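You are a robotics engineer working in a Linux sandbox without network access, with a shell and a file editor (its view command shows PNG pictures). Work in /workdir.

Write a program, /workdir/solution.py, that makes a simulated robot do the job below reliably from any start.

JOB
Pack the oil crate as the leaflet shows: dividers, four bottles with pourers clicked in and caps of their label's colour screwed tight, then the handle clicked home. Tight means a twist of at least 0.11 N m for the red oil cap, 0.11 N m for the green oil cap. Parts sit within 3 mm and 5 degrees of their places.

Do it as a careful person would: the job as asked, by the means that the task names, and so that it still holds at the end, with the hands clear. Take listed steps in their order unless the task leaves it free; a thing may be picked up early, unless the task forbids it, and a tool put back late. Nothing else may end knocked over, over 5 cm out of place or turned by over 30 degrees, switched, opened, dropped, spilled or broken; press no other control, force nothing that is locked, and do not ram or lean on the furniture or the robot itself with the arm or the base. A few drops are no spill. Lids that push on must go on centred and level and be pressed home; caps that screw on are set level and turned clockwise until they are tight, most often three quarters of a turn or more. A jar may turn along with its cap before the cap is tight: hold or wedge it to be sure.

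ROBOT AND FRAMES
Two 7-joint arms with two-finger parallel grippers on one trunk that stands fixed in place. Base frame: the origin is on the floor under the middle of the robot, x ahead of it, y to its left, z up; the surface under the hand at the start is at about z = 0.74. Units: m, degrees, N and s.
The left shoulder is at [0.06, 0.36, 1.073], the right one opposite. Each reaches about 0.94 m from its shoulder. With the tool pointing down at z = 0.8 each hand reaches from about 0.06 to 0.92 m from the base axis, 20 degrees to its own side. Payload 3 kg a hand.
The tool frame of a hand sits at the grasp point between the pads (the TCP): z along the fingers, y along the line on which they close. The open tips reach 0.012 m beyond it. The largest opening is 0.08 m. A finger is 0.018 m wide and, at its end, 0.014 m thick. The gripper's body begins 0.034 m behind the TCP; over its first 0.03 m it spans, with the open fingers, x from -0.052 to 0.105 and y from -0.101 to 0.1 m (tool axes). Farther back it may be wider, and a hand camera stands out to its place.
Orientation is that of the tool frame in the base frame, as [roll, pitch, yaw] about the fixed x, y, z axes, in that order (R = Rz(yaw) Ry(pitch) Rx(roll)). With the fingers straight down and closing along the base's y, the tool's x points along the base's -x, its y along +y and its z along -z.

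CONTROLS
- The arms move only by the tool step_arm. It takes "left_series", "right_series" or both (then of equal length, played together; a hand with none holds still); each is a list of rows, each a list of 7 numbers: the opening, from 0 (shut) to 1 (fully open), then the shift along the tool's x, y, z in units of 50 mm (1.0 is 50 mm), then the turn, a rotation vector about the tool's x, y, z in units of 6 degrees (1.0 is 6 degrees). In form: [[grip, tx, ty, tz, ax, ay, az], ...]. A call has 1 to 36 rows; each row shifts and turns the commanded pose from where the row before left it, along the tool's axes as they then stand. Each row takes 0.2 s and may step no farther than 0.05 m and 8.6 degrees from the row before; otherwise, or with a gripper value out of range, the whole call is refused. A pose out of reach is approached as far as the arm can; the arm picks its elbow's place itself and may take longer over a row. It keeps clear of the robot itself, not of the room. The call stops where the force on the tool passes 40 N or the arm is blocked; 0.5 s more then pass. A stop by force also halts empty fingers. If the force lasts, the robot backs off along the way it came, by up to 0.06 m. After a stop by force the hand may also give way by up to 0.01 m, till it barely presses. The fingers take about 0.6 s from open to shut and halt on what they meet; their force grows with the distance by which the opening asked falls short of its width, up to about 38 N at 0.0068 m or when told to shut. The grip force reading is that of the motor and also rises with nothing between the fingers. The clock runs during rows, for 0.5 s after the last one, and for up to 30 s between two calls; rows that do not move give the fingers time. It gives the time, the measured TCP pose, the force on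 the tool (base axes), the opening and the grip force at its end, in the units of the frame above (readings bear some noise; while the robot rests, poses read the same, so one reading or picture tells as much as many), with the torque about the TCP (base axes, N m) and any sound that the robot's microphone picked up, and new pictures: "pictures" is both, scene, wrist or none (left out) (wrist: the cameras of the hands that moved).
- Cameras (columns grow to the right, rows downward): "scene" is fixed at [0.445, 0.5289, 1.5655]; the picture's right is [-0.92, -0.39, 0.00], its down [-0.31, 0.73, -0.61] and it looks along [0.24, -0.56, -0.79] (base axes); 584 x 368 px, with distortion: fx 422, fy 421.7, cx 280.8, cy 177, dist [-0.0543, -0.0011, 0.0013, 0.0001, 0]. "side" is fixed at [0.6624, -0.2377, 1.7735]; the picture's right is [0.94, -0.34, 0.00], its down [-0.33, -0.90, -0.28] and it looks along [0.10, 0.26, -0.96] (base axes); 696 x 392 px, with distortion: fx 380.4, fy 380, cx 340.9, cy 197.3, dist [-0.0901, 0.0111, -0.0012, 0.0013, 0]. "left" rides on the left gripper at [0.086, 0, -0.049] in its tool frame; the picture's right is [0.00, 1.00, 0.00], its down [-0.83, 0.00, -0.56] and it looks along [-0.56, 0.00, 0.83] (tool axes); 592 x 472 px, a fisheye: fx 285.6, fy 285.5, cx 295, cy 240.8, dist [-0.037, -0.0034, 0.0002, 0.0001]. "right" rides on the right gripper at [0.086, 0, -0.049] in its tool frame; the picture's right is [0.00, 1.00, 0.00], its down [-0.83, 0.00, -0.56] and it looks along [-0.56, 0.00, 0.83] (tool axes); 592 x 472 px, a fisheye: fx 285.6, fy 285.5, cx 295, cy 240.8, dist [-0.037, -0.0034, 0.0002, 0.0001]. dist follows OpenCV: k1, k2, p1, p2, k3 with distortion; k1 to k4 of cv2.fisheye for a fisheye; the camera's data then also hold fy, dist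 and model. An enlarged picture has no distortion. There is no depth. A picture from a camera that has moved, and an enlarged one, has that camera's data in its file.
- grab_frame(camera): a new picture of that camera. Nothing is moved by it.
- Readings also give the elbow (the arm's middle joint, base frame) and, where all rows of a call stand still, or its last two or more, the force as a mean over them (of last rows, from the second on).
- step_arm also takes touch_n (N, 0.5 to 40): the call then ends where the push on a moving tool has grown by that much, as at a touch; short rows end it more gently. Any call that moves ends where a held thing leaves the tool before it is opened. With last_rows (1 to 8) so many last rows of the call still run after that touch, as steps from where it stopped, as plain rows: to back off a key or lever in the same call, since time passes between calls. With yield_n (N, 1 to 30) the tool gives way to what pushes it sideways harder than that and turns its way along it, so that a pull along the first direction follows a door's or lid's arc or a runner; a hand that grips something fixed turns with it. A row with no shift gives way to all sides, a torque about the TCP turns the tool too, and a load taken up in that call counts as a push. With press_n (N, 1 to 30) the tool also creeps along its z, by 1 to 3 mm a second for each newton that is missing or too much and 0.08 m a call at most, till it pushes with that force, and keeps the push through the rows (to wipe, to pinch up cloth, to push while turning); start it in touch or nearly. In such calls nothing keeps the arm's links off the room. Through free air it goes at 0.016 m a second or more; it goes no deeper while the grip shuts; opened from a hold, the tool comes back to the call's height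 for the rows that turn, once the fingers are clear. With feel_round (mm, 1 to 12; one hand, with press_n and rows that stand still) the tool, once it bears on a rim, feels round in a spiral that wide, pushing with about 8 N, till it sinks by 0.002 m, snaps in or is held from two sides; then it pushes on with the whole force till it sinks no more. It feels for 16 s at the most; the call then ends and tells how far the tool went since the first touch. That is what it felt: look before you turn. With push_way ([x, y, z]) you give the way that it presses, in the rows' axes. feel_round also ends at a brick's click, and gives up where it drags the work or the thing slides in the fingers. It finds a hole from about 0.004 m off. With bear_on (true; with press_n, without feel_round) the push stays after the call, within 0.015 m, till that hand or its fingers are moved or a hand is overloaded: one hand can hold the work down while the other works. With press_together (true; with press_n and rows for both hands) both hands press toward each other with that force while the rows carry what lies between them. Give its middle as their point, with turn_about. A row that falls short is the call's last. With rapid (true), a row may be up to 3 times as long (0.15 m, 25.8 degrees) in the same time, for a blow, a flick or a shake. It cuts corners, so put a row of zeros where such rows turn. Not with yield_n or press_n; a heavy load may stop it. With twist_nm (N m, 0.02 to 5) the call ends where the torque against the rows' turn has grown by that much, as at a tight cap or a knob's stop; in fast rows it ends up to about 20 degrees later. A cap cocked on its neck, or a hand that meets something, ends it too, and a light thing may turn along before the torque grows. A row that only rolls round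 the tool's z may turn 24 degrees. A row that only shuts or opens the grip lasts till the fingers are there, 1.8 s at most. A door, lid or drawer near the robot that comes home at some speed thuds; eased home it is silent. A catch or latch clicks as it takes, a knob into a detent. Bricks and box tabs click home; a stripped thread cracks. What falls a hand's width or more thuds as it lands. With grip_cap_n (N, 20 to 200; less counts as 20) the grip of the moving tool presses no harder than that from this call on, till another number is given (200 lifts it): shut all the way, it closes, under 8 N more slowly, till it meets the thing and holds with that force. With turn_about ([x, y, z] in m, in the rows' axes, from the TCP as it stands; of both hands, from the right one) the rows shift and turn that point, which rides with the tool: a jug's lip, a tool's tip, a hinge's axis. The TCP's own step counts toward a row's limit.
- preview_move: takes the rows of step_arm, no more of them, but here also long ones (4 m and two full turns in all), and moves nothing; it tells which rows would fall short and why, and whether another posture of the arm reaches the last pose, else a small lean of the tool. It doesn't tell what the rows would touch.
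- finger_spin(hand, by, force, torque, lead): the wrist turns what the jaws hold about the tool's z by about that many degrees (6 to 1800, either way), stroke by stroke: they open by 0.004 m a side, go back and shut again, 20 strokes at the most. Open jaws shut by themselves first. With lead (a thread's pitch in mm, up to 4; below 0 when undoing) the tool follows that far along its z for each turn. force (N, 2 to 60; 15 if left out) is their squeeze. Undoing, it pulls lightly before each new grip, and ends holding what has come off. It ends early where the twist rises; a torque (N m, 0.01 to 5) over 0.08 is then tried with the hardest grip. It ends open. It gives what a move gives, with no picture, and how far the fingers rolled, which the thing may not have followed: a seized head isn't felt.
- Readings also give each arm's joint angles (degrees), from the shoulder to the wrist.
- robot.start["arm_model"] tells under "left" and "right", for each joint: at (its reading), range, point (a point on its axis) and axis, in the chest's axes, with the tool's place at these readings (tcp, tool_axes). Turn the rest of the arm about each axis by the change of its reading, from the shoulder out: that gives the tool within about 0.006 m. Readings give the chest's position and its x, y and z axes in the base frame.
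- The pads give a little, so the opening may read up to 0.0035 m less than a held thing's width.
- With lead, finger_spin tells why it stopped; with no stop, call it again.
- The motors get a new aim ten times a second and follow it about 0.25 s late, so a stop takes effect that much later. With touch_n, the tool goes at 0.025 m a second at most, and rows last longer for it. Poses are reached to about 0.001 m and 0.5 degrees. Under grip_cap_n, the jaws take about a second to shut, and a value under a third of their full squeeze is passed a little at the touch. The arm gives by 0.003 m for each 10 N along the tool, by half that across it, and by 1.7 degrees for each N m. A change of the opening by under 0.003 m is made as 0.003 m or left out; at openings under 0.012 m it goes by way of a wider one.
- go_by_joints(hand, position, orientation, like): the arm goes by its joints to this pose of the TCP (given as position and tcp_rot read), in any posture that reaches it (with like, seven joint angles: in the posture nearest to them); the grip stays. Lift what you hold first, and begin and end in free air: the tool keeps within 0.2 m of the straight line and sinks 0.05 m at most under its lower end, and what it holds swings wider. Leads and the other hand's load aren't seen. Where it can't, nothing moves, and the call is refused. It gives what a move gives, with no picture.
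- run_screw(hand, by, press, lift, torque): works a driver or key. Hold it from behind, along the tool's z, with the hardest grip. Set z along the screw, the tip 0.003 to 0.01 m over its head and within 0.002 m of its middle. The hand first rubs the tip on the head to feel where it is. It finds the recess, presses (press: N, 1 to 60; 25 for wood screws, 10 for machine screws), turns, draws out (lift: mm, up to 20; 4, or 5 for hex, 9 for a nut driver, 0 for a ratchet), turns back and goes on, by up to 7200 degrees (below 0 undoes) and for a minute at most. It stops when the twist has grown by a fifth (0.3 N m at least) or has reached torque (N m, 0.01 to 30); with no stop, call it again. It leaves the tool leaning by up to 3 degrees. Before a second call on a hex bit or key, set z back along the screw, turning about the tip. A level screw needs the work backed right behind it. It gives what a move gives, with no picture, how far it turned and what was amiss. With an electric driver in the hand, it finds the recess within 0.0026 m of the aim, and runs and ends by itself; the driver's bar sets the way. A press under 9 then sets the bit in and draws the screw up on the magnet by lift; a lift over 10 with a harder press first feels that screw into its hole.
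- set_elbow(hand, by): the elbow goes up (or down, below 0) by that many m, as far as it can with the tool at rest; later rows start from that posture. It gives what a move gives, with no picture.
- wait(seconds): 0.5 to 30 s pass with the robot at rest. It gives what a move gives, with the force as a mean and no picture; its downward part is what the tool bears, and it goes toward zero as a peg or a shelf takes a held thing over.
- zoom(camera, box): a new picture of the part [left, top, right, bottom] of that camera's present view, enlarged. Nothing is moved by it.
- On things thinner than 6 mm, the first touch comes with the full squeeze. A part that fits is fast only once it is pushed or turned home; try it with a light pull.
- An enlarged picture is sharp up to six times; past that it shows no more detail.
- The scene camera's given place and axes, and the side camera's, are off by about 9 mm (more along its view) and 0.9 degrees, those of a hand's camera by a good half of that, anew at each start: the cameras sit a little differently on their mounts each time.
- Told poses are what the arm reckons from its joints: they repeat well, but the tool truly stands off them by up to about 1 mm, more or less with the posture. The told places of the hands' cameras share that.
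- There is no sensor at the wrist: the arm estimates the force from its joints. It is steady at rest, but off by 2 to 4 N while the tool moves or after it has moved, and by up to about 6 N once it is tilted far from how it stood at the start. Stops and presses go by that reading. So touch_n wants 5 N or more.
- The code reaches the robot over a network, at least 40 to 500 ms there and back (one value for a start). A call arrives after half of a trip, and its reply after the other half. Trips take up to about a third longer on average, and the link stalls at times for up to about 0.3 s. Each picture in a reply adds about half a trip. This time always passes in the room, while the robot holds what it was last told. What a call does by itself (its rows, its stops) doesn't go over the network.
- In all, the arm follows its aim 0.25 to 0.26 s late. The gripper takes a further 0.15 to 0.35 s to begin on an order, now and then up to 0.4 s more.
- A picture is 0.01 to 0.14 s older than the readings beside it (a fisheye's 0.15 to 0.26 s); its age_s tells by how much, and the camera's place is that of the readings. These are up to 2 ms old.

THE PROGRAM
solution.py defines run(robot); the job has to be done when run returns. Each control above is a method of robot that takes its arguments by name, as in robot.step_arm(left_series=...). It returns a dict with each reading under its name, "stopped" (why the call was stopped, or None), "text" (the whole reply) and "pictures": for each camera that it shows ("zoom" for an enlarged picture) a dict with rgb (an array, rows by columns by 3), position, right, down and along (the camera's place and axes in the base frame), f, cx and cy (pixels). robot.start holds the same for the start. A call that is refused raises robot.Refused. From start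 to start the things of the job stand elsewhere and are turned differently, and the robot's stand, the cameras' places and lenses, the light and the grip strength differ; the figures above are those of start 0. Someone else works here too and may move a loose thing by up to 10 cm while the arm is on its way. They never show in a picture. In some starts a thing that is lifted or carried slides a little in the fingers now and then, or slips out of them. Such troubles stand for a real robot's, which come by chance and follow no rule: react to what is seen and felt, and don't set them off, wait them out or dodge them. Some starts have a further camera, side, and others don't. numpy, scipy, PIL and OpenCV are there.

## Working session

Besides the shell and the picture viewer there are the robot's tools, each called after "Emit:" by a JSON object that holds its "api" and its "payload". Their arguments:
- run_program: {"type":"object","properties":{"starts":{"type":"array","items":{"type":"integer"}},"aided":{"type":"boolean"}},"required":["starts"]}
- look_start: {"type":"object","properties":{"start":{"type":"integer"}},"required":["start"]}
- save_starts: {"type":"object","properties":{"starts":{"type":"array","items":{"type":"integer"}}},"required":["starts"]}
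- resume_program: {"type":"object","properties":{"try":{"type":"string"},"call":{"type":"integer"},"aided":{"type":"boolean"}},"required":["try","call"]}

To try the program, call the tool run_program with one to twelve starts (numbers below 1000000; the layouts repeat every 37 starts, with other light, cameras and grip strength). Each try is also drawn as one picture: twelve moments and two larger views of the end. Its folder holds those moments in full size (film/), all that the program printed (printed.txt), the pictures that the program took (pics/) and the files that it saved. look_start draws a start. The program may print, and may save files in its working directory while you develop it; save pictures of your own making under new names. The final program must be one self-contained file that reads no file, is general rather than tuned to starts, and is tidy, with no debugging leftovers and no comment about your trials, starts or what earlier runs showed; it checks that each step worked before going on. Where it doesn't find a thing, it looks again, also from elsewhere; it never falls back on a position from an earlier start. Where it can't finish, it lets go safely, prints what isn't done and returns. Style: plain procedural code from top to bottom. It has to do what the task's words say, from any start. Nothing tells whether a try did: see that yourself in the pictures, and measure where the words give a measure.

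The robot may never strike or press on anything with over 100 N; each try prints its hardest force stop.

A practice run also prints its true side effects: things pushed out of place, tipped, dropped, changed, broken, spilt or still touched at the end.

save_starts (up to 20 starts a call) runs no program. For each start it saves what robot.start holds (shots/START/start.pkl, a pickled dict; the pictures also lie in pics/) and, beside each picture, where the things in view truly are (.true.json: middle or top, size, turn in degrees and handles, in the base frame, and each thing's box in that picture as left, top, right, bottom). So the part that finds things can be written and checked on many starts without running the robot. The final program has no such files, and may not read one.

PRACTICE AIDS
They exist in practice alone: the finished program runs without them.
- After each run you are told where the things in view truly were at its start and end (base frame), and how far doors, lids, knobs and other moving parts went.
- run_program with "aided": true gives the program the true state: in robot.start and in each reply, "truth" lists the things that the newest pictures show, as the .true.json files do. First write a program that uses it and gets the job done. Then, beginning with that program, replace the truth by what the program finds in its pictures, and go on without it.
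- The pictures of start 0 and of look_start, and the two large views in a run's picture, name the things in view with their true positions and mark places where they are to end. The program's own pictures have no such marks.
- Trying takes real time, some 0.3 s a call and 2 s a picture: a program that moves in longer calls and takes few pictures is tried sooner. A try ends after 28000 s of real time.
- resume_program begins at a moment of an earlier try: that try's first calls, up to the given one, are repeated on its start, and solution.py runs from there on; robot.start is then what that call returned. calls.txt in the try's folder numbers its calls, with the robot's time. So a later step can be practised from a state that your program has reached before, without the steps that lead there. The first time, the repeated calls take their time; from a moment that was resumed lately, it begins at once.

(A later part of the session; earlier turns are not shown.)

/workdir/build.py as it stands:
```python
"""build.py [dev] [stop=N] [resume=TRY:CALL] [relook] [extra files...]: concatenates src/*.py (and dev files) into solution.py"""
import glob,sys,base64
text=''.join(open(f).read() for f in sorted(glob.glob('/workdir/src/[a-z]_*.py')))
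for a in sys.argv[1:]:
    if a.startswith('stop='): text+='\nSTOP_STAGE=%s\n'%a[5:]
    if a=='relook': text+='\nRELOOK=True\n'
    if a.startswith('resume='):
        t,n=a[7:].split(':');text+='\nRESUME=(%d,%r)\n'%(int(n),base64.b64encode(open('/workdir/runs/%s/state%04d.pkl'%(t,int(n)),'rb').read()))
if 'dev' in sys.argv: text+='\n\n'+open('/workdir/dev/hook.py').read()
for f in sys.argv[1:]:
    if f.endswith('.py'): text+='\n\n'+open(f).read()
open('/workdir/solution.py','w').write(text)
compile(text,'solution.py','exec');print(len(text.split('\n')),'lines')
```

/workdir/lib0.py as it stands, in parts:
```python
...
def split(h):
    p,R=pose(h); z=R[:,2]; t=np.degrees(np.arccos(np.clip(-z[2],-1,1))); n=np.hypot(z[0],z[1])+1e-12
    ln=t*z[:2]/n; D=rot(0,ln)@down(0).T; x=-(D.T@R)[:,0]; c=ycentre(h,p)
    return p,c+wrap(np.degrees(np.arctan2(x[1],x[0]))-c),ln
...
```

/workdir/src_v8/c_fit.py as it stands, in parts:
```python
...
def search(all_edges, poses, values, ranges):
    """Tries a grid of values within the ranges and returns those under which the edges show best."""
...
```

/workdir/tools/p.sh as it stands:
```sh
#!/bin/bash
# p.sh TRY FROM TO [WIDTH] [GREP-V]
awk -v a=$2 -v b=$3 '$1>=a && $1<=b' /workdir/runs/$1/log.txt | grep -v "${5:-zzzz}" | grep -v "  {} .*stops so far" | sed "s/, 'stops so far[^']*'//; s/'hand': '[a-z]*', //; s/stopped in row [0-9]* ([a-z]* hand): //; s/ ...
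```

```bash
cd /workdir; for t in 061_start158 061_start164; do echo == $t; n=$(grep -m1 "won't go in" runs/$t/log.txt | cut -d' ' -f1); tools/p.sh $t $((n-45)) $((n+12)) 170; done
```

```text
== 061_start158
49 153s TAKE left red bottle [0.732, 0.199, 0.866] yaw -50 lean 0 -> table [0.632, 0.179, 0.866] yaw -60 lean 0 cost 0.0
50 158s locate red bottle True q 0.83 n 183 moved [-0.2 0.5 0.1] err [-0.7 -0.6 0.2] yaw 0.6 tilt 0.0/0
52 162s l {t: 8} [0.7315, 0.199, 0.8655] [-179.7, 0.0, 129.9] F [1.3, 0.1, 2.7] w 0.0419 []
53 163s width 0.026 J l [-9.4, 42.5, 27.3, 92.4, -23.3, 50.9, -23.8]
56 167s grip red bottle True q 0.76 n 366 change [-0.1 0.1 0.1] [-0.3 0.1 0.1] err [-0.4 0.3 -0.3] yaw -0.2 tilt 0.6/0
58 171s l {t: 6} [0.6321, 0.179, 0.8658] [-179.8, 0.0, 119.9] F [0.0, 0.0, 1.4] w 0.026 ['TOUCH']
61 176s locate red bottle True q 0.80 n 183 moved [0.3 0.6 0.1] err [-1.1 -0.5 0.1] yaw 0.2 tilt 0.0/0
61 176s STATE stage 0 cpu 46
61 176s TAKE left divider [0.795, 0.168, 0.792] yaw -90 lean 0 -> seat [0.691, -0.032, 0.794] yaw -5 lean 0 cost 2.9
62 179s locate divider True q 0.81 n 149 moved [-0.6 0.7 -0. ] err [-0.9 -0.7 -0. ] yaw 0.2 tilt 0.3/0
64 183s l {t: 8} [0.794, 0.1679, 0.7918] [179.9, 0.1, 90.1] F [0.2, -0.9, 2.6] w 0.023 []
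65 184s width 0.0044 J l [-2.9, 63.2, 27.2, 66.6, -29.3, 56.5, -62.6]
67 191s TRUTH divider left off by [ 7. 0. -14.] tilt 13
67 191s locate crate True q 0.81 n 400 moved [ 0.1 -0.1 -0.6] err [-0.7 -1.2 -1.1] yaw -0.0 tilt 0.0/0
68 193s TRUTH divider left off by [ 6. 1. -14.] tilt 13
68 193s locate crate True q 0.82 n 394 moved [-0.2 0. 0.3] err [-0.8 -1.1 -0.9] yaw -0.6 tilt 0.0/0
71 197s l {t: 8} [0.6908, -0.0332, 0.857] [-179.9, 0.2, 175.5] F [1.2, -0.4, 3.3] w 0.0039 []
73 204s EASE divider False h 59.7 J l [17.9, 51.2, 19.6, 76.0, -18.8, 55.2, 36.7] wiggles ['0.8560>2.1']
75 207s TRUTH divider left off by [ 8. 0. -15.] tilt 16
75 207s locate crate True q 0.82 n 400 moved [ 2.4 -0.4 -0.2] err [-1.5 -0.5 -1.1] yaw -0.5 tilt 0.0/0
77 211s l {t: 8} [0.6918, -0.033, 0.8563] [-179.9, 0.2, 175.5] F [-0.3, 1.3, 1.2] w 0.0039 []
79 218s EASE divider False h 59.1 J l [18.5, 51.9, 19.0, 74.6, -18.4, 56.3, 36.2] wiggles ['0.8544>1.4']
81 221s TRUTH divider left off by [ 9. 1. -15.] tilt 18
81 221s locate crate True q 0.82 n 389 moved [ 1.8 -0.4 0. ] err [-1.7 -0.9 -1. ] yaw -0.4 tilt 0.0/0
84 225s l {t: 8} [0.6967, -0.0338, 0.8564] [-179.8, 0.1, 175.8] F [-0.4, -0.3, 2.0] w 0.0039 []
86 232s EASE divider False h 59.0 J l [18.6, 52.1, 18.6, 74.3, -17.9, 55.8, 35.9] wiggles ['0.8540>1.0']
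88 235s TRUTH divider left off by [ 9. -0. -15.] tilt 19
88 235s locate crate True q 0.81 n 392 moved [ 1.5 -0.2 -0.1] err [-1.2 -1.1 -1.1] yaw 0.3 tilt 0.0/0
91 240s l {t: 8} [0.6968, -0.0337, 0.8556] [179.9, 0.3, 175.5] F [2.1, 2.0, 2.6] w 0.0039 []
93 246s EASE divider False h 58.4 J l [17.7, 52.8, 20.0, 73.4, -18.8, 56.8, 35.7] wiggles ['0.8536>1.3']
94 248s TROUBLE the divider won't go in
96 254s l {t: 8} [0.7941, 0.1672, 0.8217] [179.5, -0.3, 90.5] F [1.0, 0.1, 2.6] w 0.0039 ['TOUCH']
96 254s EASE divider False h 29.7 J l [-3.6, 60.1, 28.2, 68.1, -29.4, 58.1, -61.8] wiggles []
105 282s STOCK missing [] []
105 282s STATE stage 0 cpu 54
105 282s TAKE left divider [0.795, 0.178, 0.792] yaw -90 lean 0 -> seat [0.682, -0.033, 0.795] yaw -5 lean 0 cost 1.7
== 061_start164
32 106s l {t: 8} [0.5962, -0.1163, 0.8571] [-179.8, 0.2, 8.3] F [-0.6, -0.2, 1.6] w 0.0046 []
35 112s l {t: 6} [0.5967, -0.1165, 0.7952] [179.9, 0.2, 7.9] F [-0.3, -0.6, 0.9] w 0.0046 ['TOUCH']
35 112s EASE divider True h 0.3 J l [12.1, 59.8, 39.4, 81.2, -42.3, 54.3, -109.6] wiggles []
39 120s locate crate True q 0.79 n 371 moved [ 0.5 -0.4 0.2] err [ 0.3 -0.1 0.3] yaw -0.1 tilt 0.0/0
39 120s locate divider True q 0.65 n 191 moved [-0.9 0.1 -0.5] err [-0.5 0. -0.2] yaw -0.1 tilt 0.0/0
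39 120s HOME divider True [-0.9 0.1 0. ] ([0.612, -0.114], 8.0)
39 120s STATE stage 1 cpu 32
40 120s TAKE left red bottle [0.709, 0.197, 0.866] yaw -57 lean 0 -> table [0.709, 0.307, 0.861] yaw -50 lean 0 cost 0.0
41 124s locate red bottle True q 0.75 n 174 moved [-0.2 -1. 0.3] err [-0.5 -1.2 0.3] yaw 0.3 tilt 0.0/0
44 128s l {t: 8} [0.7087, 0.1958, 0.8663] [179.9, 0.1, 122.2] F [-0.6, -0.3, 2.5] w 0.0416 []
45 130s width 0.0262 J l [-4.8, 37.4, 21.5, 98.9, -17.7, 46.9, -33.0]
48 134s grip red bottle True q 0.71 n 348 change [ 0.5 0.3 -0.5] [0.5 0.3 0.5] err [ 0.1 -0.2 0.4] yaw -0.7 tilt 0.7/0
50 137s l {t: 6} [0.7094, 0.3059, 0.8615] [179.8, 0.2, 130.3] F [-0.4, -0.4, -1.8] w 0.0262 ['TOUCH']
53 141s locate red bottle True q 0.69 n 174 moved [ 1. -0.6 0.1] err [-0.3 -0.8 0.1] yaw 0.5 tilt 0.0/0
53 141s STATE stage 1 cpu 33
53 141s TAKE left divider [0.83, 0.179, 0.792] yaw -88 lean 0 -> seat [0.608, -0.086, 0.795] yaw -82 lean 0 cost 2.5
54 144s locate divider True q 0.82 n 82 moved [-0.1 -0.3 0. ] err [ 0.8 -0.1 0.1] yaw -0.0 tilt 179.8/180
56 148s l {t: 8} [0.8303, 0.1789, 0.7918] [179.9, 0.0, 91.8] F [-0.9, 0.1, 2.1] w 0.0233 []
57 149s width 0.0046 J l [2.9, 71.9, 21.9, 47.3, -23.2, 64.0, -67.5]
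59 155s TRUTH divider left off by [ -0. 6. -16.] tilt 170
59 155s locate crate True q 0.81 n 328 moved [-0.3 0. -0.9] err [ 0. -0.1 -0.7] yaw -0.0 tilt 0.0/0
60 157s TRUTH divider left off by [ -0. 6. -16.] tilt 170
60 157s locate crate True q 0.80 n 315 moved [0.2 0.3 0.3] err [ 0.2 0.2 -0.3] yaw -0.1 tilt 0.0/0
62 160s l {t: 8} [0.6089, -0.0871, 0.8609] [179.8, 0.0, 98.0] F [0.9, 0.0, 1.4] w 0.0042 ['TOUCH']
62 160s EASE divider False h 66.4 J l [17.8, 45.7, 26.7, 87.4, -24.2, 52.5, -29.6] wiggles []
64 163s TRUTH divider left off by [ -1. 7. -16.] tilt 170
64 163s locate crate True q 0.80 n 315 moved [ 0. -0.1 0. ] err [ 0.2 0.1 -0.3] yaw -0.1 tilt 0.0/0
66 166s l {t: 8} [0.6074, -0.0851, 0.8609] [-179.8, -0.2, 98.0] F [0.7, -0.2, 0.5] w 0.0042 ['TOUCH']
66 166s EASE divider False h 66.4 J l [17.7, 45.6, 26.8, 87.6, -23.8, 52.9, -29.8] wiggles []
68 169s TRUTH divider left off by [ -1. 6. -16.] tilt 170
68 169s locate crate True q 0.81 n 315 moved [-0.1 0.1 0.1] err [ 0.1 0.2 -0.2] yaw -0.0 tilt 0.0/0
70 172s l {t: 8} [0.6083, -0.0875, 0.8605] [179.7, -0.1, 98.0] F [0.1, -1.0, 1.3] w 0.0042 ['TOUCH']
70 172s EASE divider False h 65.9 J l [18.1, 45.7, 26.5, 87.4, -24.0, 52.5, -29.5] wiggles []
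72 174s locate crate True q 0.79 n 314 moved [-0.2 -0.1 0.2] err [-0.1 0.1 -0.1] yaw -0.1 tilt 0.0/0
74 178s l {t: 8} [0.6082, -0.0866, 0.8607] [-179.8, -0.2, 98.0] F [-1.5, -0.2, 2.2] w 0.0042 ['TOUCH']
74 178s EASE divider False h 66.0 J l [18.0, 45.8, 26.5, 87.1, -23.7, 53.1, -29.9] wiggles []
75 179s TROUBLE the divider won't go in
77 185s l {t: 8} [0.8316, 0.1786, 0.8165] [179.7, -0.1, 91.7] F [-0.4, -0.8, 0.1] w 0.0042 ['TOUCH']
77 185s EASE divider False h 24.6 J l [3.5, 68.8, 20.1, 48.9, -21.0, 64.8, -68.1] wiggles []
86 203s STOCK missing [] []
86 203s STATE stage 1 cpu 41
86 203s TAKE left divider [0.83, 0.178, 0.792] yaw -88 lean 0 -> seat [0.607, -0.086, 0.795] yaw -82 lean 0 cost 2.7
```

```bash
cd /workdir; grep -l "TRUTH handle [lr]" runs/*/log.txt | head -30; echo; grep -h "slipped out" runs/*/printed.txt | sed 's/ out of.*//' | sort | uniq -c; echo; for d in $(grep -l "slipped out" runs/*/printed.txt); do d=$(dirname $d); f=$(grep -c FORCED $d/log.txt 2>/dev/null); if [ "${f:-0}" = "0" ]; then echo $(basename $d) $(grep "slipped out" $d/printed.txt | sed 's/.*the \(.*\) slipped.*/\1;/' | tr '\n' ' '); fi; done | tail -50
```

```text
runs/061_start159/log.txt

      3 Trouble: the crate slipped
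      6 Trouble: the divider slipped
     13 Trouble: the green bottle slipped
      5 Trouble: the green cap slipped
      9 Trouble: the handle slipped
      5 Trouble: the pourer slipped
      8 Trouble: the red bottle slipped

033_start26 crate;
035_start25 divider;
035_start26 divider;
035_start30 crate;
035_start32 red bottle;
042_start61 green bottle;
046_start64 pourer;
046_start71 green cap;
047_start64 pourer; pourer;
052_start83 red bottle;
057_start112 red bottle; green bottle; green cap;
057_start116 green cap;
058_start122 green cap;
058_start125 green bottle; pourer;
059_start133 green bottle;
059_start135 red bottle; green bottle; green bottle;
059_start140 green cap;
060_start145 crate;
060_start149 red bottle;
060_start150 red bottle; green bottle;
060_start154 green bottle;
060_start155 pourer;
```

```bash
cd /workdir; for d in runs/0[3-6]*; do [ -f $d/log.txt ] || continue; grep -q FORCED $d/log.txt && continue; n=$(grep -c "TAKE.*handle" $d/log.txt); [ $n -gt 0 ] && echo $d; done | wc -l; grep -h "grip handle" runs/0[3-6]*/log.txt | awk '{print}' | python3 -c "
import sys,re
n=0
for l in sys.stdin:
    c=re.search(r'change \[(.*?)\] \[(.*?)\]',l);a,b=[[abs(float(v)) for v in g.split()] for g in c.groups()];n+=1
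    if max(a)>3 or max(b)>4.5: print(l.strip()[:170])
print(n)"
```

```text
71
364 926s   grip handle True q 0.24 n 300 change [1.5 0.1 8.1] [-0.3 -0.   0.1] err [-1.2  0.2 -2. ] yaw -0.4 tilt 0.4/0
497 1152s   grip handle True q 0.48 n 262 wide 0.48 change [ 0.1  0.2 -1.2] [-4.8  0.5 -0. ] err [-0.2  0.6 -2.4] yaw -0.0 tilt 4.8/5
74
```

```bash
cd /workdir; python build.py && python /tmp/unused.py; cp solution.py src_v8/solution_063.txt
```

```text
2374 lines
unused globals ['run']
dups set()
unused imports set()
move unused set() undefined {'pictures', 'stride'} shadows set()
```

Emit:
{"api": "run_program", "payload": {"starts": [165,166,167,168,169,170,171,172,173,174,175,176]}}

```text
start 165: the program ran to its end; ended at 921 s after 399 calls; force stops 0; side effects: none; picture: runs/063_start165/film.png
truly, at the start (base frame, m): oil gift crate middle [0.735, -0.164, 0.773], turned -103.0 degrees; slotted divider middle [0.795, 0.085, 0.773], turned -90.0 degrees; slotted divider middle [0.84, 0.085, 0.773], turned -90.0 degrees; sesame oil bottle middle [0.746, 0.146, 0.809], turned -69.0 degrees; sesame oil bottle middle [0.72, -0.475, 0.809], turned -90.0 degrees; perilla oil bottle middle [0.743, 0.035, 0.809], turned -39.0 degrees; perilla oil bottle middle [0.752, -0.4, 0.809], turned -104.0 degrees; oil pourer middle [0.56, 0.222, 0.751], turned 28.0 degrees; red oil cap middle [0.658, 0.014, 0.76], turned -167.0 degrees; oil pourer middle [0.616, -0.444, 0.756], turned -152.0 degrees; red oil cap middle [0.633, -0.334, 0.76], turned 142.0 degrees; oil pourer middle [0.597, 0.043, 0.756], turned 63.0 degrees; green oil cap middle [0.659, 0.117, 0.76], turned 65.0 degrees; oil pourer middle [0.624, -0.206, 0.751], turned -75.0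 degrees; green oil cap middle [0.657, -0.523, 0.76], turned 103.0 degrees; crate handle middle [0.83, -0.425, 0.825], turned -90.0 degrees
truly, at the end (base frame, m): oil gift crate middle [0.609, -0.124, 0.773], turned -104.0 degrees; slotted divider middle [0.609, -0.124, 0.776], turned -104.0 degrees; slotted divider middle [0.61, -0.123, 0.776], turned -14.0 degrees; sesame oil bottle middle [0.577, -0.143, 0.812], turned -104.0 degrees; sesame oil bottle middle [0.59, -0.092, 0.812], turned -104.0 degrees; perilla oil bottle middle [0.641, -0.104, 0.812], turned -104.0 degrees; perilla oil bottle middle [0.629, -0.156, 0.812], turned -106.0 degrees; oil pourer middle [0.59, -0.092, 0.879], turned 30.0 degrees; red oil cap middle [0.577, -0.143, 0.879], turned -135.0 degrees; oil pourer middle [0.629, -0.156, 0.879], turned -139.0 degrees; red oil cap middle [0.633, -0.334, 0.76], turned 142.0 degrees; oil pourer middle [0.577, -0.143, 0.879], turned 66.0 degrees; green oil cap middle [0.641, -0.104, 0.879], turned 68.0 degrees; oil pourer middle [0.641, -0.104, 0.879], turned -88.0 degrees; green oil cap middle [0.629, -0.156, 0.88], turned -102.0 degrees; crate handle middle [0.83, -0.425, 0.825], turned -90.0 degrees
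Trouble: the pourer isn't where it was.
Trouble: the right arm doesn't reach its aim.
Trouble: the right arm doesn't reach its aim.
Trouble: the right arm doesn't reach its aim.
Trouble: the right arm doesn't reach its aim.
Trouble: the right arm doesn't reach its aim.
Trouble: the right arm doesn't reach its aim.
Trouble: the right arm doesn't reach its aim.
Trouble: the right arm doesn't reach its aim.
Trouble: the right arm doesn't reach its aim.
Trouble: the right arm doesn't reach its aim.
Not done: green cap, red cap, handle.

start 166: the program ran to its end; ended at 1198 s after 467 calls; force stops 0; side effects: none; picture: runs/063_start166/film.png
truly, at the start (base frame, m): oil gift crate middle [0.759, -0.036, 0.773], turned 44.0 degrees; slotted divider middle [0.795, 0.235, 0.773], turned -90.0 degrees; slotted divider middle [0.84, 0.235, 0.773], turned -90.0 degrees; sesame oil bottle middle [0.681, 0.312, 0.809], turned -173.0 degrees; sesame oil bottle middle [0.721, -0.336, 0.809], turned -92.0 degrees; perilla oil bottle middle [0.735, 0.151, 0.809], turned -48.0 degrees; perilla oil bottle middle [0.706, -0.267, 0.809], turned -175.0 degrees; oil pourer middle [0.623, 0.4, 0.75], turned 12.0 degrees; red oil cap middle [0.62, 0.15, 0.76], turned -90.0 degrees; oil pourer middle [0.67, -0.337, 0.756], turned 6.0 degrees; red oil cap middle [0.626, -0.086, 0.755], turned 147.0 degrees; oil pourer middle [0.554, 0.185, 0.751], turned 127.0 degrees; green oil cap middle [0.604, 0.297, 0.76], turned -143.0 degrees; oil pourer middle [0.631, -0.211, 0.756], turned -168.0 degrees; green oil cap middle [0.685, -0.392, 0.76], turned 54.0 degrees; crate handle middle [0.832, -0.289, 0.825], turned -92.0 degrees
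truly, at the end (base frame, m): oil gift crate middle [0.693, 0.007, 0.773], turned 45.0 degrees; slotted divider middle [0.693, 0.006, 0.776], turned -136.0 degrees; slotted divider middle [0.693, 0.006, 0.776], turned -46.0 degrees; sesame oil bottle middle [0.694, 0.044, 0.812], turned -134.0 degrees; sesame oil bottle middle [0.655, 0.008, 0.812], turned -135.0 degrees; perilla oil bottle middle [0.693, -0.031, 0.812], turned -135.0 degrees; perilla oil bottle middle [0.73, 0.006, 0.812], turned -135.0 degrees; oil pourer middle [0.73, 0.006, 0.879], turned -163.0 degrees; red oil cap middle [0.655, 0.008, 0.879], turned -90.0 degrees; oil pourer middle [0.693, -0.031, 0.879], turned 3.0 degrees; red oil cap middle [0.694, 0.044, 0.879], turned -152.0 degrees; green oil cap middle [0.73, 0.006, 0.879], turned -144.0 degrees; oil pourer middle [0.694, 0.044, 0.879], turned -167.0 degrees; green oil cap middle [0.693, -0.031, 0.879], turned 159.0 degrees; crate handle middle [0.693, 0.007, 0.856], turned -136.0 degrees
Trouble: the pourer isn't where it was.
The crate is packed.

start 167: the program ran to its end; ended at 1067 s after 411 calls; force stops 0; side effects: none; picture: runs/063_start167/film.png
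truly, at the start (base frame, m): oil gift crate middle [0.662, 0.016, 0.773], turned -96.0 degrees; slotted divider middle [0.695, 0.285, 0.773], turned -90.0 degrees; slotted divider middle [0.74, 0.285, 0.773], turned -90.0 degrees; sesame oil bottle middle [0.62, 0.335, 0.809], turned -90.0 degrees; sesame oil bottle middle [0.598, -0.287, 0.809], turned -92.0 degrees; perilla oil bottle middle [0.637, 0.267, 0.809], turned 165.0 degrees; perilla oil bottle middle [0.528, -0.154, 0.809], turned 34.0 degrees; oil pourer middle [0.574, 0.431, 0.751], turned -163.0 degrees; red oil cap middle [0.451, 0.175, 0.755], turned -39.0 degrees; oil pourer middle [0.529, -0.262, 0.756], turned -92.0 degrees; red oil cap middle [0.525, -0.015, 0.755], turned -82.0 degrees; oil pourer middle [0.456, 0.245, 0.751], turned -18.0 degrees; green oil cap middle [0.541, 0.317, 0.76], turned 43.0 degrees; oil pourer middle [0.524, -0.216, 0.756], turned 108.0 degrees; green oil cap middle [0.531, -0.318, 0.76], turned 52.0 degrees; crate handle middle [0.71, -0.24, 0.825], turned -92.0 degrees
truly, at the end (base frame, m): oil gift crate middle [0.668, 0.011, 0.773], turned -93.0 degrees; slotted divider middle [0.668, 0.011, 0.776], turned -93.0 degrees; slotted divider middle [0.668, 0.011, 0.776], turned -3.0 degrees; sesame oil bottle middle [0.643, 0.04, 0.812], turned -92.0 degrees; sesame oil bottle middle [0.64, -0.013, 0.812], turned -93.0 degrees; perilla oil bottle middle [0.697, 0.036, 0.812], turned 87.0 degrees; perilla oil bottle middle [0.693, -0.016, 0.812], turned 87.0 degrees; oil pourer middle [0.64, -0.013, 0.879], turned -167.0 degrees; red oil cap middle [0.643, 0.04, 0.879], turned -84.0 degrees; oil pourer middle [0.697, 0.036, 0.879], turned -81.0 degrees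; red oil cap middle [0.64, -0.013, 0.879], turned -110.0 degrees; oil pourer middle [0.643, 0.04, 0.879], turned -77.0 degrees; green oil cap middle [0.697, 0.036, 0.879], turned 39.0 degrees; oil pourer middle [0.693, -0.016, 0.879], turned 104.0 degrees; green oil cap middle [0.693, -0.016, 0.879], turned 109.0 degrees; crate handle middle [0.668, 0.011, 0.856], turned -93.0 degrees
Trouble: the green bottle slipped out of the left hand.
The crate is packed.

start 168: the program ran to its end; ended at 1024 s after 409 calls; force stops 0; side effects: none; picture: runs/063_start168/film.png
truly, at the start (base frame, m): oil gift crate middle [0.611, 0.033, 0.773], turned -73.0 degrees; slotted divider middle [0.745, 0.285, 0.773], turned -90.0 degrees; slotted divider middle [0.79, 0.285, 0.773], turned -90.0 degrees; sesame oil bottle middle [0.668, 0.378, 0.809], turned -88.0 degrees; sesame oil bottle middle [0.592, -0.256, 0.809], turned 147.0 degrees; perilla oil bottle middle [0.676, 0.26, 0.809], turned 145.0 degrees; perilla oil bottle middle [0.662, -0.129, 0.809], turned -98.0 degrees; oil pourer middle [0.6, 0.313, 0.756], turned -90.0 degrees; red oil cap middle [0.582, 0.179, 0.76], turned -50.0 degrees; oil pourer middle [0.677, -0.224, 0.756], turned -104.0 degrees; red oil cap middle [0.57, -0.14, 0.76], turned -90.0 degrees; oil pourer middle [0.544, 0.25, 0.756], turned -147.0 degrees; green oil cap middle [0.503, 0.326, 0.755], turned 65.0 degrees; oil pourer middle [0.578, -0.198, 0.756], turned 103.0 degrees; green oil cap middle [0.665, -0.332, 0.76], turned -120.0 degrees; crate handle middle [0.78, -0.225, 0.825], turned -90.0 degrees
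truly, at the end (base frame, m): oil gift crate middle [0.611, 0.047, 0.773], turned -71.0 degrees; slotted divider middle [0.611, 0.047, 0.776], turned -71.0 degrees; slotted divider middle [0.612, 0.046, 0.776], turned -161.0 degrees; sesame oil bottle middle [0.576, 0.064, 0.812], turned -71.0 degrees; sesame oil bottle middle [0.595, 0.012, 0.812], turned 109.0 degrees; perilla oil bottle middle [0.647, 0.03, 0.812], turned 109.0 degrees; perilla oil bottle middle [0.627, 0.08, 0.812], turned -70.0 degrees; oil pourer middle [0.595, 0.012, 0.879], turned -85.0 degrees; red oil cap middle [0.576, 0.064, 0.879], turned -77.0 degrees; oil pourer middle [0.647, 0.03, 0.879], turned -70.0 degrees; red oil cap middle [0.595, 0.012, 0.879], turned -85.0 degrees; oil pourer middle [0.576, 0.064, 0.879], turned -159.0 degrees; green oil cap middle [0.647, 0.03, 0.879], turned 38.0 degrees; oil pourer middle [0.627, 0.08, 0.879], turned 105.0 degrees; green oil cap middle [0.627, 0.08, 0.879], turned -12.0 degrees; crate handle middle [0.611, 0.047, 0.856], turned -70.0 degrees
The crate is packed.

start 169: the program ran to its end; ended at 984 s after 385 calls; force stops 0; side effects: none; picture: runs/063_start169/film.png
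truly, at the start (base frame, m): oil gift crate middle [0.668, 0.047, 0.773], turned -12.0 degrees; slotted divider middle [0.795, 0.285, 0.773], turned -90.0 degrees; slotted divider middle [0.84, 0.285, 0.773], turned -90.0 degrees; sesame oil bottle middle [0.725, 0.376, 0.809], turned -142.0 degrees; sesame oil bottle middle [0.654, -0.257, 0.809], turned 175.0 degrees; perilla oil bottle middle [0.729, 0.267, 0.809], turned 149.0 degrees; perilla oil bottle middle [0.713, -0.129, 0.809], turned -5.0 degrees; oil pourer middle [0.591, 0.35, 0.756], turned -25.0 degrees; red oil cap middle [0.661, 0.247, 0.76], turned 93.0 degrees; oil pourer middle [0.652, -0.16, 0.756], turned 75.0 degrees; red oil cap middle [0.749, -0.206, 0.76], turned -47.0 degrees; oil pourer middle [0.553, 0.288, 0.751], turned -21.0 degrees; green oil cap middle [0.554, 0.414, 0.755], turned 50.0 degrees; oil pourer middle [0.612, -0.142, 0.756], turned 9.0 degrees; green oil cap middle [0.62, -0.31, 0.76], turned -90.0 degrees; crate handle middle [0.83, -0.225, 0.825], turned -90.0 degrees
truly, at the end (base frame, m): oil gift crate middle [0.675, 0.049, 0.773], turned -5.0 degrees; slotted divider middle [0.675, 0.049, 0.776], turned -5.0 degrees; slotted divider middle [0.675, 0.049, 0.776], turned -95.0 degrees; sesame oil bottle middle [0.645, 0.026, 0.812], turned 175.0 degrees; sesame oil bottle middle [0.7, 0.021, 0.812], turned 175.0 degrees; perilla oil bottle middle [0.704, 0.072, 0.812], turned 175.0 degrees; perilla oil bottle middle [0.651, 0.079, 0.812], turned -5.0 degrees; oil pourer middle [0.7, 0.021, 0.879], turned 12.0 degrees; red oil cap middle [0.645, 0.026, 0.879], turned 116.0 degrees; oil pourer middle [0.651, 0.079, 0.879], turned 55.0 degrees; red oil cap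 middle [0.7, 0.021, 0.879], turned -8.0 degrees; oil pourer middle [0.704, 0.072, 0.879], turned -52.0 degrees; green oil cap middle [0.704, 0.072, 0.879], turned 82.0 degrees; oil pourer middle [0.645, 0.026, 0.879], turned -26.0 degrees; green oil cap middle [0.651, 0.079, 0.879], turned -36.0 degrees; crate handle middle [0.675, 0.049, 0.856], turned 175.0 degrees
Trouble: the green cap slipped out of the left hand.
The crate is packed.

start 170: the program ran to its end; ended at 964 s after 386 calls; force stops 0; side effects: none; picture: runs/063_start170/film.png
truly, at the start (base frame, m): oil gift crate middle [0.726, -0.12, 0.773], turned -121.0 degrees; slotted divider middle [0.795, 0.135, 0.773], turned -90.0 degrees; slotted divider middle [0.84, 0.135, 0.773], turned -90.0 degrees; sesame oil bottle middle [0.708, 0.208, 0.809], turned 132.0 degrees; sesame oil bottle middle [0.691, -0.435, 0.809], turned -117.0 degrees; perilla oil bottle middle [0.728, 0.094, 0.809], turned -33.0 degrees; perilla oil bottle middle [0.712, -0.347, 0.809], turned 147.0 degrees; oil pourer middle [0.553, 0.206, 0.751], turned -157.0 degrees; red oil cap middle [0.6, 0.048, 0.76], turned -130.0 degrees; oil pourer middle [0.612, -0.383, 0.756], turned -89.0 degrees; red oil cap middle [0.62, -0.29, 0.76], turned -90.0 degrees; oil pourer middle [0.556, 0.13, 0.751], turned -136.0 degrees; green oil cap middle [0.639, 0.199, 0.76], turned -9.0 degrees; oil pourer middle [0.65, -0.347, 0.756], turned -90.0 degrees; green oil cap middle [0.554, -0.273, 0.755], turned 12.0 degrees; crate handle middle [0.83, -0.375, 0.825], turned -90.0 degrees
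truly, at the end (base frame, m): oil gift crate middle [0.635, -0.102, 0.773], turned -139.0 degrees; slotted divider middle [0.635, -0.103, 0.776], turned -139.0 degrees; slotted divider middle [0.635, -0.103, 0.776], turned -49.0 degrees; sesame oil bottle middle [0.597, -0.1, 0.812], turned 41.0 degrees; sesame oil bottle middle [0.638, -0.066, 0.812], turned -139.0 degrees; perilla oil bottle middle [0.672, -0.105, 0.812], turned -138.0 degrees; perilla oil bottle middle [0.632, -0.14, 0.812], turned -139.0 degrees; oil pourer middle [0.672, -0.105, 0.879], turned -150.0 degrees; red oil cap middle [0.638, -0.066, 0.879], turned -135.0 degrees; oil pourer middle [0.632, -0.14, 0.879], turned -48.0 degrees; red oil cap middle [0.597, -0.1, 0.879], turned -78.0 degrees; oil pourer middle [0.597, -0.1, 0.879], turned -139.0 degrees; green oil cap middle [0.632, -0.14, 0.879], turned -58.0 degrees; oil pourer middle [0.638, -0.066, 0.879], turned -93.0 degrees; green oil cap middle [0.672, -0.105, 0.879], turned 9.0 degrees; crate handle middle [0.635, -0.102, 0.856], turned -138.0 degrees
The crate is packed.

start 171: the program ran to its end; ended at 1098 s after 423 calls; force stops 0; side effects: none; picture: runs/063_start171/film.png
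truly, at the start (base frame, m): oil gift crate middle [0.763, -0.025, 0.773], turned -143.0 degrees; slotted divider middle [0.845, 0.235, 0.773], turned -90.0 degrees; slotted divider middle [0.89, 0.235, 0.773], turned -90.0 degrees; sesame oil bottle middle [0.787, 0.324, 0.809], turned -121.0 degrees; sesame oil bottle middle [0.788, -0.314, 0.809], turned 168.0 degrees; perilla oil bottle middle [0.791, 0.211, 0.809], turned 105.0 degrees; perilla oil bottle middle [0.786, -0.189, 0.809], turned -122.0 degrees; oil pourer middle [0.609, 0.097, 0.751], turned -157.0 degrees; red oil cap middle [0.687, 0.157, 0.76], turned 108.0 degrees; oil pourer middle [0.702, -0.335, 0.756], turned -91.0 degrees; red oil cap middle [0.667, -0.172, 0.76], turned -28.0 degrees; oil pourer middle [0.606, 0.16, 0.751], turned 170.0 degrees; green oil cap middle [0.695, 0.339, 0.76], turned -89.0 degrees; oil pourer middle [0.719, -0.246, 0.756], turned 127.0 degrees; green oil cap middle [0.645, -0.322, 0.76], turned -134.0 degrees; crate handle middle [0.88, -0.275, 0.825], turned -90.0 degrees
truly, at the end (base frame, m): oil gift crate middle [0.689, -0.016, 0.773], turned -140.0 degrees; slotted divider middle [0.689, -0.016, 0.776], turned -140.0 degrees; slotted divider middle [0.689, -0.016, 0.776], turned -50.0 degrees; sesame oil bottle middle [0.693, 0.021, 0.812], turned -140.0 degrees; sesame oil bottle middle [0.652, -0.013, 0.812], turned -138.0 degrees; perilla oil bottle middle [0.685, -0.054, 0.812], turned 40.0 degrees; perilla oil bottle middle [0.727, -0.019, 0.812], turned -139.0 degrees; oil pourer middle [0.652, -0.013, 0.879], turned -157.0 degrees; red oil cap middle [0.693, 0.021, 0.879], turned 102.0 degrees; oil pourer middle [0.685, -0.054, 0.879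], turned -82.0 degrees; red oil cap middle [0.652, -0.013, 0.879], turned -14.0 degrees; oil pourer middle [0.693, 0.021, 0.879], turned 118.0 degrees; green oil cap middle [0.685, -0.054, 0.879], turned 174.0 degrees; oil pourer middle [0.727, -0.019, 0.879], turned 143.0 degrees; green oil cap middle [0.727, -0.019, 0.879], turned -137.0 degrees; crate handle middle [0.689, -0.016, 0.856], turned -140.0 degrees
The crate is packed.

start 172: the program ran to its end; ended at 980 s after 362 calls; force stops 0; side effects: none; picture: runs/063_start172/film.png
truly, at the start (base frame, m): oil gift crate middle [0.657, -0.026, 0.773], turned 123.0 degrees; slotted divider middle [0.795, 0.235, 0.773], turned -90.0 degrees; slotted divider middle [0.84, 0.235, 0.773], turned -90.0 degrees; sesame oil bottle middle [0.719, 0.322, 0.809], turned 83.0 degrees; sesame oil bottle middle [0.72, -0.325, 0.809], turned -90.0 degrees; perilla oil bottle middle [0.72, 0.185, 0.809], turned -90.0 degrees; perilla oil bottle middle [0.754, -0.187, 0.809], turned -165.0 degrees; oil pourer middle [0.665, 0.348, 0.756], turned 152.0 degrees; red oil cap middle [0.625, 0.129, 0.76], turned 95.0 degrees; oil pourer middle [0.67, -0.329, 0.756], turned 82.0 degrees; red oil cap middle [0.62, -0.19, 0.76], turned -90.0 degrees; oil pourer middle [0.552, 0.146, 0.751], turned 37.0 degrees; green oil cap middle [0.553, 0.283, 0.755], turned -133.0 degrees; oil pourer middle [0.667, -0.23, 0.756], turned -53.0 degrees; green oil cap middle [0.719, -0.372, 0.76], turned -29.0 degrees; crate handle middle [0.83, -0.275, 0.825], turned -90.0 degrees
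truly, at the end (base frame, m): oil gift crate middle [0.663, -0.032, 0.773], turned 128.0 degrees; slotted divider middle [0.663, -0.032, 0.776], turned -52.0 degrees; slotted divider middle [0.663, -0.032, 0.776], turned -142.0 degrees; sesame oil bottle middle [0.658, -0.069, 0.812], turned 128.0 degrees; sesame oil bottle middle [0.626, -0.028, 0.812], turned -51.0 degrees; perilla oil bottle middle [0.668, 0.006, 0.812], turned -52.0 degrees; perilla oil bottle middle [0.7, -0.037, 0.812], turned -49.0 degrees; red oil cap middle [0.658, -0.069, 0.879], turned 93.0 degrees; oil pourer middle [0.626, -0.028, 0.879], turned 88.0 degrees; red oil cap middle [0.626, -0.028, 0.879], turned -111.0 degrees; oil pourer middle [0.7, -0.037, 0.879], turned 80.0 degrees; green oil cap middle [0.668, 0.006, 0.879], turned -139.0 degrees; oil pourer middle [0.668, 0.006, 0.879], turned -63.0 degrees; green oil cap middle [0.7, -0.037, 0.879], turned -4.0 degrees; crate handle middle [0.663, -0.032, 0.856], turned -52.0 degrees
The crate is packed.

start 173: the program ran to its end; ended at 1745 s after 551 calls; force stops 0; side effects: none; picture: runs/063_start173/film.png
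truly, at the start (base frame, m): oil gift crate middle [0.732, -0.048, 0.773], turned -155.0 degrees; slotted divider middle [0.745, 0.185, 0.773], turned -90.0 degrees; slotted divider middle [0.79, 0.185, 0.773], turned -90.0 degrees; sesame oil bottle middle [0.681, 0.257, 0.809], turned 145.0 degrees; sesame oil bottle middle [0.673, -0.375, 0.809], turned 83.0 degrees; perilla oil bottle middle [0.687, 0.166, 0.809], turned 41.0 degrees; perilla oil bottle middle [0.674, -0.262, 0.809], turned 121.0 degrees; oil pourer middle [0.523, 0.017, 0.75], turned -125.0 degrees; red oil cap middle [0.556, 0.159, 0.76], turned -125.0 degrees; oil pourer middle [0.574, -0.337, 0.756], turned -141.0 degrees; red oil cap middle [0.594, -0.26, 0.76], turned 103.0 degrees; oil pourer middle [0.503, 0.112, 0.751], turned 40.0 degrees; green oil cap middle [0.637, 0.332, 0.755], turned -126.0 degrees; oil pourer middle [0.572, -0.103, 0.751], turned 57.0 degrees; green oil cap middle [0.525, -0.356, 0.76], turned 153.0 degrees; crate handle middle [0.764, -0.367, 0.825], turned -98.0 degrees
truly, at the end (base frame, m): oil gift crate middle [0.68, -0.029, 0.773], turned -168.0 degrees; slotted divider middle [0.68, -0.028, 0.776], turned -168.0 degrees; slotted divider middle [0.68, -0.029, 0.776], turned -78.0 degrees; sesame oil bottle middle [0.649, -0.008, 0.812], turned -168.0 degrees; sesame oil bottle middle [0.701, 0.003, 0.812], turned -168.0 degrees; perilla oil bottle middle [0.712, -0.048, 0.812], turned 13.0 degrees; perilla oil bottle middle [0.659, -0.059, 0.812], turned -168.0 degrees; oil pourer middle [0.659, -0.059, 0.879], turned 120.0 degrees; red oil cap middle [0.649, -0.008, 0.879], turned -68.0 degrees; oil pourer middle [0.712, -0.048, 0.879], turned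 -133.0 degrees; red oil cap middle [0.701, 0.003, 0.879], turned 69.0 degrees; oil pourer middle [0.701, 0.003, 0.879], turned 84.0 degrees; green oil cap middle [0.712, -0.048, 0.879], turned -156.0 degrees; green oil cap middle [0.659, -0.059, 0.879], turned 136.0 degrees; crate handle middle [0.68, -0.029, 0.856], turned -168.0 degrees; handle tray middle [0.66, -0.352, 0.752], turned -98.0 degrees
Trouble: the pourer slipped out of the left hand.
Trouble: the pourer can't be made out.
Trouble: the pourer can't be made out.
Trouble: the pourer can't be made out.
Trouble: the pourer can't be made out.
Trouble: the pourer can't be made out.
Trouble: the pourer can't be made out.
Trouble: the pourer can't be made out.
The crate is packed.

start 174: the program ran to its end; ended at 998 s after 380 calls; force stops 0; side effects: none; picture: runs/063_start174/film.png
truly, at the start (base frame, m): oil gift crate middle [0.699, -0.125, 0.773], turned -44.0 degrees; slotted divider middle [0.803, 0.136, 0.773], turned -90.0 degrees; slotted divider middle [0.848, 0.136, 0.773], turned -90.0 degrees; sesame oil bottle middle [0.728, 0.186, 0.809], turned -90.0 degrees; sesame oil bottle middle [0.712, -0.439, 0.809], turned -92.0 degrees; perilla oil bottle middle [0.73, 0.071, 0.809], turned 10.0 degrees; perilla oil bottle middle [0.737, -0.31, 0.809], turned -154.0 degrees; oil pourer middle [0.619, 0.151, 0.756], turned -75.0 degrees; red oil cap middle [0.6, 0.054, 0.76], turned 159.0 degrees; oil pourer middle [0.695, -0.381, 0.756], turned 159.0 degrees; red oil cap middle [0.616, -0.301, 0.76], turned -92.0 degrees; oil pourer middle [0.551, 0.14, 0.751], turned -72.0 degrees; green oil cap middle [0.625, 0.238, 0.76], turned 146.0 degrees; oil pourer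 middle [0.644, -0.359, 0.756], turned -92.0 degrees; green oil cap middle [0.594, -0.453, 0.76], turned -113.0 degrees; crate handle middle [0.823, -0.393, 0.825], turned -92.0 degrees
truly, at the end (base frame, m): oil gift crate middle [0.635, -0.099, 0.773], turned -42.0 degrees; slotted divider middle [0.635, -0.099, 0.776], turned -42.0 degrees; slotted divider middle [0.635, -0.099, 0.776], turned -132.0 degrees; sesame oil bottle middle [0.597, -0.1, 0.812], turned -42.0 degrees; sesame oil bottle middle [0.637, -0.137, 0.812], turned -41.0 degrees; perilla oil bottle middle [0.672, -0.097, 0.812], turned -42.0 degrees; perilla oil bottle middle [0.633, -0.06, 0.812], turned -42.0 degrees; oil pourer middle [0.597, -0.1, 0.879], turned -72.0 degrees; red oil cap middle [0.597, -0.1, 0.879], turned 102.0 degrees; oil pourer middle [0.637, -0.137, 0.879], turned 179.0 degrees; red oil cap middle [0.637, -0.137, 0.879], turned -73.0 degrees; oil pourer middle [0.672, -0.097, 0.879], turned -26.0 degrees; green oil cap middle [0.633, -0.06, 0.879], turned 134.0 degrees; oil pourer middle [0.633, -0.06, 0.879], turned -90.0 degrees; green oil cap middle [0.672, -0.097, 0.879], turned -110.0 degrees; crate handle middle [0.635, -0.099, 0.856], turned -42.0 degrees
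The crate is packed.

start 175: the program ran to its end; ended at 1034 s after 391 calls; force stops 0; side effects: none; picture: runs/063_start175/film.png
truly, at the start (base frame, m): oil gift crate middle [0.666, -0.093, 0.773], turned -179.0 degrees; slotted divider middle [0.695, 0.185, 0.773], turned -90.0 degrees; slotted divider middle [0.74, 0.185, 0.773], turned -90.0 degrees; sesame oil bottle middle [0.644, 0.264, 0.809], turned -151.0 degrees; sesame oil bottle middle [0.632, -0.385, 0.809], turned 72.0 degrees; perilla oil bottle middle [0.641, 0.095, 0.809], turned -132.0 degrees; perilla oil bottle middle [0.617, -0.259, 0.809], turned -124.0 degrees; oil pourer middle [0.637, 0.348, 0.75], turned -1.0 degrees; red oil cap middle [0.498, 0.149, 0.76], turned -138.0 degrees; oil pourer middle [0.51, -0.353, 0.756], turned -3.0 degrees; red oil cap middle [0.514, -0.1, 0.755], turned -106.0 degrees; oil pourer middle [0.547, 0.095, 0.756], turned -116.0 degrees; green oil cap middle [0.576, 0.244, 0.76], turned 175.0 degrees; oil pourer middle [0.553, -0.286, 0.756], turned 115.0 degrees; green oil cap middle [0.49, -0.443, 0.76], turned 115.0 degrees; crate handle middle [0.725, -0.358, 0.825], turned -95.0 degrees
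truly, at the end (base frame, m): oil gift crate middle [0.654, -0.075, 0.773], turned -178.0 degrees; slotted divider middle [0.654, -0.074, 0.776], turned 2.0 degrees; slotted divider middle [0.653, -0.075, 0.776], turned -88.0 degrees; sesame oil bottle middle [0.68, -0.047, 0.812], turned -178.0 degrees; sesame oil bottle middle [0.626, -0.049, 0.812], turned -178.0 degrees; perilla oil bottle middle [0.628, -0.101, 0.812], turned -178.0 degrees; perilla oil bottle middle [0.681, -0.1, 0.812], turned -176.0 degrees; oil pourer middle [0.68, -0.047, 0.879], turned 170.0 degrees; red oil cap middle [0.68, -0.047, 0.879], turned -90.0 degrees; oil pourer middle [0.681, -0.1, 0.879], turned 31.0 degrees; red oil cap middle [0.627, -0.049, 0.879], turned -150.0 degrees; oil pourer middle [0.627, -0.049, 0.879], turned -114.0 degrees; green oil cap middle [0.628, -0.101, 0.879], turned 177.0 degrees; oil pourer middle [0.628, -0.101, 0.879], turned 111.0 degrees; green oil cap middle [0.681, -0.1, 0.879], turned -180.0 degrees; crate handle middle [0.654, -0.075, 0.856], turned -178.0 degrees
The crate is packed.

start 176: the program ran to its end; ended at 1130 s after 426 calls; force stops 0; side effects: none; picture: runs/063_start176/film.png
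truly, at the start (base frame, m): oil gift crate middle [0.783, -0.089, 0.773], turned 87.0 degrees; slotted divider middle [0.845, 0.185, 0.773], turned -90.0 degrees; slotted divider middle [0.89, 0.185, 0.773], turned -90.0 degrees; sesame oil bottle middle [0.766, 0.218, 0.809], turned -9.0 degrees; sesame oil bottle middle [0.8, -0.379, 0.809], turned -171.0 degrees; perilla oil bottle middle [0.766, 0.09, 0.809], turned -85.0 degrees; perilla oil bottle middle [0.744, -0.261, 0.809], turned -12.0 degrees; oil pourer middle [0.639, 0.25, 0.756], turned -68.0 degrees; red oil cap middle [0.693, 0.076, 0.76], turned 97.0 degrees; oil pourer middle [0.685, -0.269, 0.756], turned -170.0 degrees; red oil cap middle [0.672, -0.113, 0.755], turned -169.0 degrees; oil pourer middle [0.701, 0.143, 0.756], turned -6.0 degrees; green oil cap middle [0.698, 0.263, 0.76], turned -69.0 degrees; oil pourer middle [0.668, -0.175, 0.751], turned 154.0 degrees; green oil cap middle [0.701, -0.436, 0.76], turned -3.0 degrees; crate handle middle [0.882, -0.355, 0.825], turned -92.0 degrees
truly, at the end (base frame, m): oil gift crate middle [0.666, -0.033, 0.773], turned 76.0 degrees; slotted divider middle [0.666, -0.034, 0.776], turned -104.0 degrees; slotted divider middle [0.667, -0.033, 0.776], turned -14.0 degrees; sesame oil bottle middle [0.648, -0.001, 0.812], turned -104.0 degrees; sesame oil bottle middle [0.634, -0.052, 0.812], turned -103.0 degrees; perilla oil bottle middle [0.685, -0.067, 0.812], turned -104.0 degrees; perilla oil bottle middle [0.699, -0.014, 0.812], turned 75.0 degrees; oil pourer middle [0.634, -0.052, 0.879], turned -47.0 degrees; red oil cap middle [0.634, -0.052, 0.879], turned 162.0 degrees; oil pourer middle [0.648, -0.001, 0.879], turned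 -173.0 degrees; red oil cap middle [0.648, -0.001, 0.879], turned -92.0 degrees; oil pourer middle [0.699, -0.014, 0.879], turned -5.0 degrees; green oil cap middle [0.699, -0.014, 0.879], turned -54.0 degrees; oil pourer middle [0.685, -0.067, 0.879], turned 155.0 degrees; green oil cap middle [0.685, -0.067, 0.879], turned 28.0 degrees; crate handle middle [0.666, -0.033, 0.856], turned -104.0 degrees
The crate is packed.
```

```bash
cd /workdir; ls runs/063_start165; tail -n 75 runs/063_start165/calls.txt | cut -c1-260
```

```text
calls.txt
film
film.png
pics
printed.txt
solution.py
325 775.7 s step_arm
326 777.8 s step_arm
327 780.9 s step_arm
328 782.1 s step_arm
329 783.2 s step_arm
330 788.0 s step_arm
331 789.0 s step_arm
332 790.8 s step_arm
333 791.8 s step_arm
334 793.0 s step_arm
335 794.1 s step_arm
336 795.1 s step_arm
337 795.2 s zoom
338 800.4 s step_arm
339 805.4 s step_arm
340 805.5 s zoom
341 806.3 s step_arm
342 808.5 s step_arm
343 810.2 s step_arm
344 811.1 s step_arm
345 815.1 s step_arm
346 816.9 s step_arm
347 817.3 s zoom
348 818.3 s step_arm
349 821.5 s step_arm
350 822.9 s step_arm
351 880.8 s finger_spin
352 882.0 s step_arm
353 883.5 s step_arm
354 884.3 s step_arm
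355 885.0 s step_arm
356 886.2 s step_arm
357 888.2 s step_arm
358 889.5 s step_arm
359 890.3 s step_arm
360 891.1 s step_arm
361 891.9 s step_arm
362 892.6 s step_arm
363 893.4 s step_arm
364 894.2 s step_arm
365 894.9 s step_arm
366 895.7 s step_arm
367 896.5 s step_arm
368 897.2 s step_arm
369 898.0 s step_arm
370 898.8 s step_arm
371 899.5 s step_arm
372 900.3 s step_arm
373 901.1 s step_arm
374 901.9 s step_arm
375 902.6 s step_arm
376 903.4 s step_arm
377 904.2 s step_arm
378 904.9 s step_arm
379 905.7 s step_arm
380 906.5 s step_arm
381 907.2 s step_arm
382 908.0 s step_arm
383 908.8 s step_arm
384 909.6 s step_arm
385 910.3 s step_arm
386 911.1 s step_arm
387 911.9 s step_arm
388 912.6 s step_arm
389 913.4 s step_arm
390 914.2 s step_arm
391 914.9 s step_arm
392 915.7 s step_arm
393 916.5 s step_arm
394 917.2 s step_arm
395 918.1 s step_arm
396 918.9 s step_arm
397 919.6 s step_arm
398 920.4 s step_arm
399 921.2 s step_arm
```

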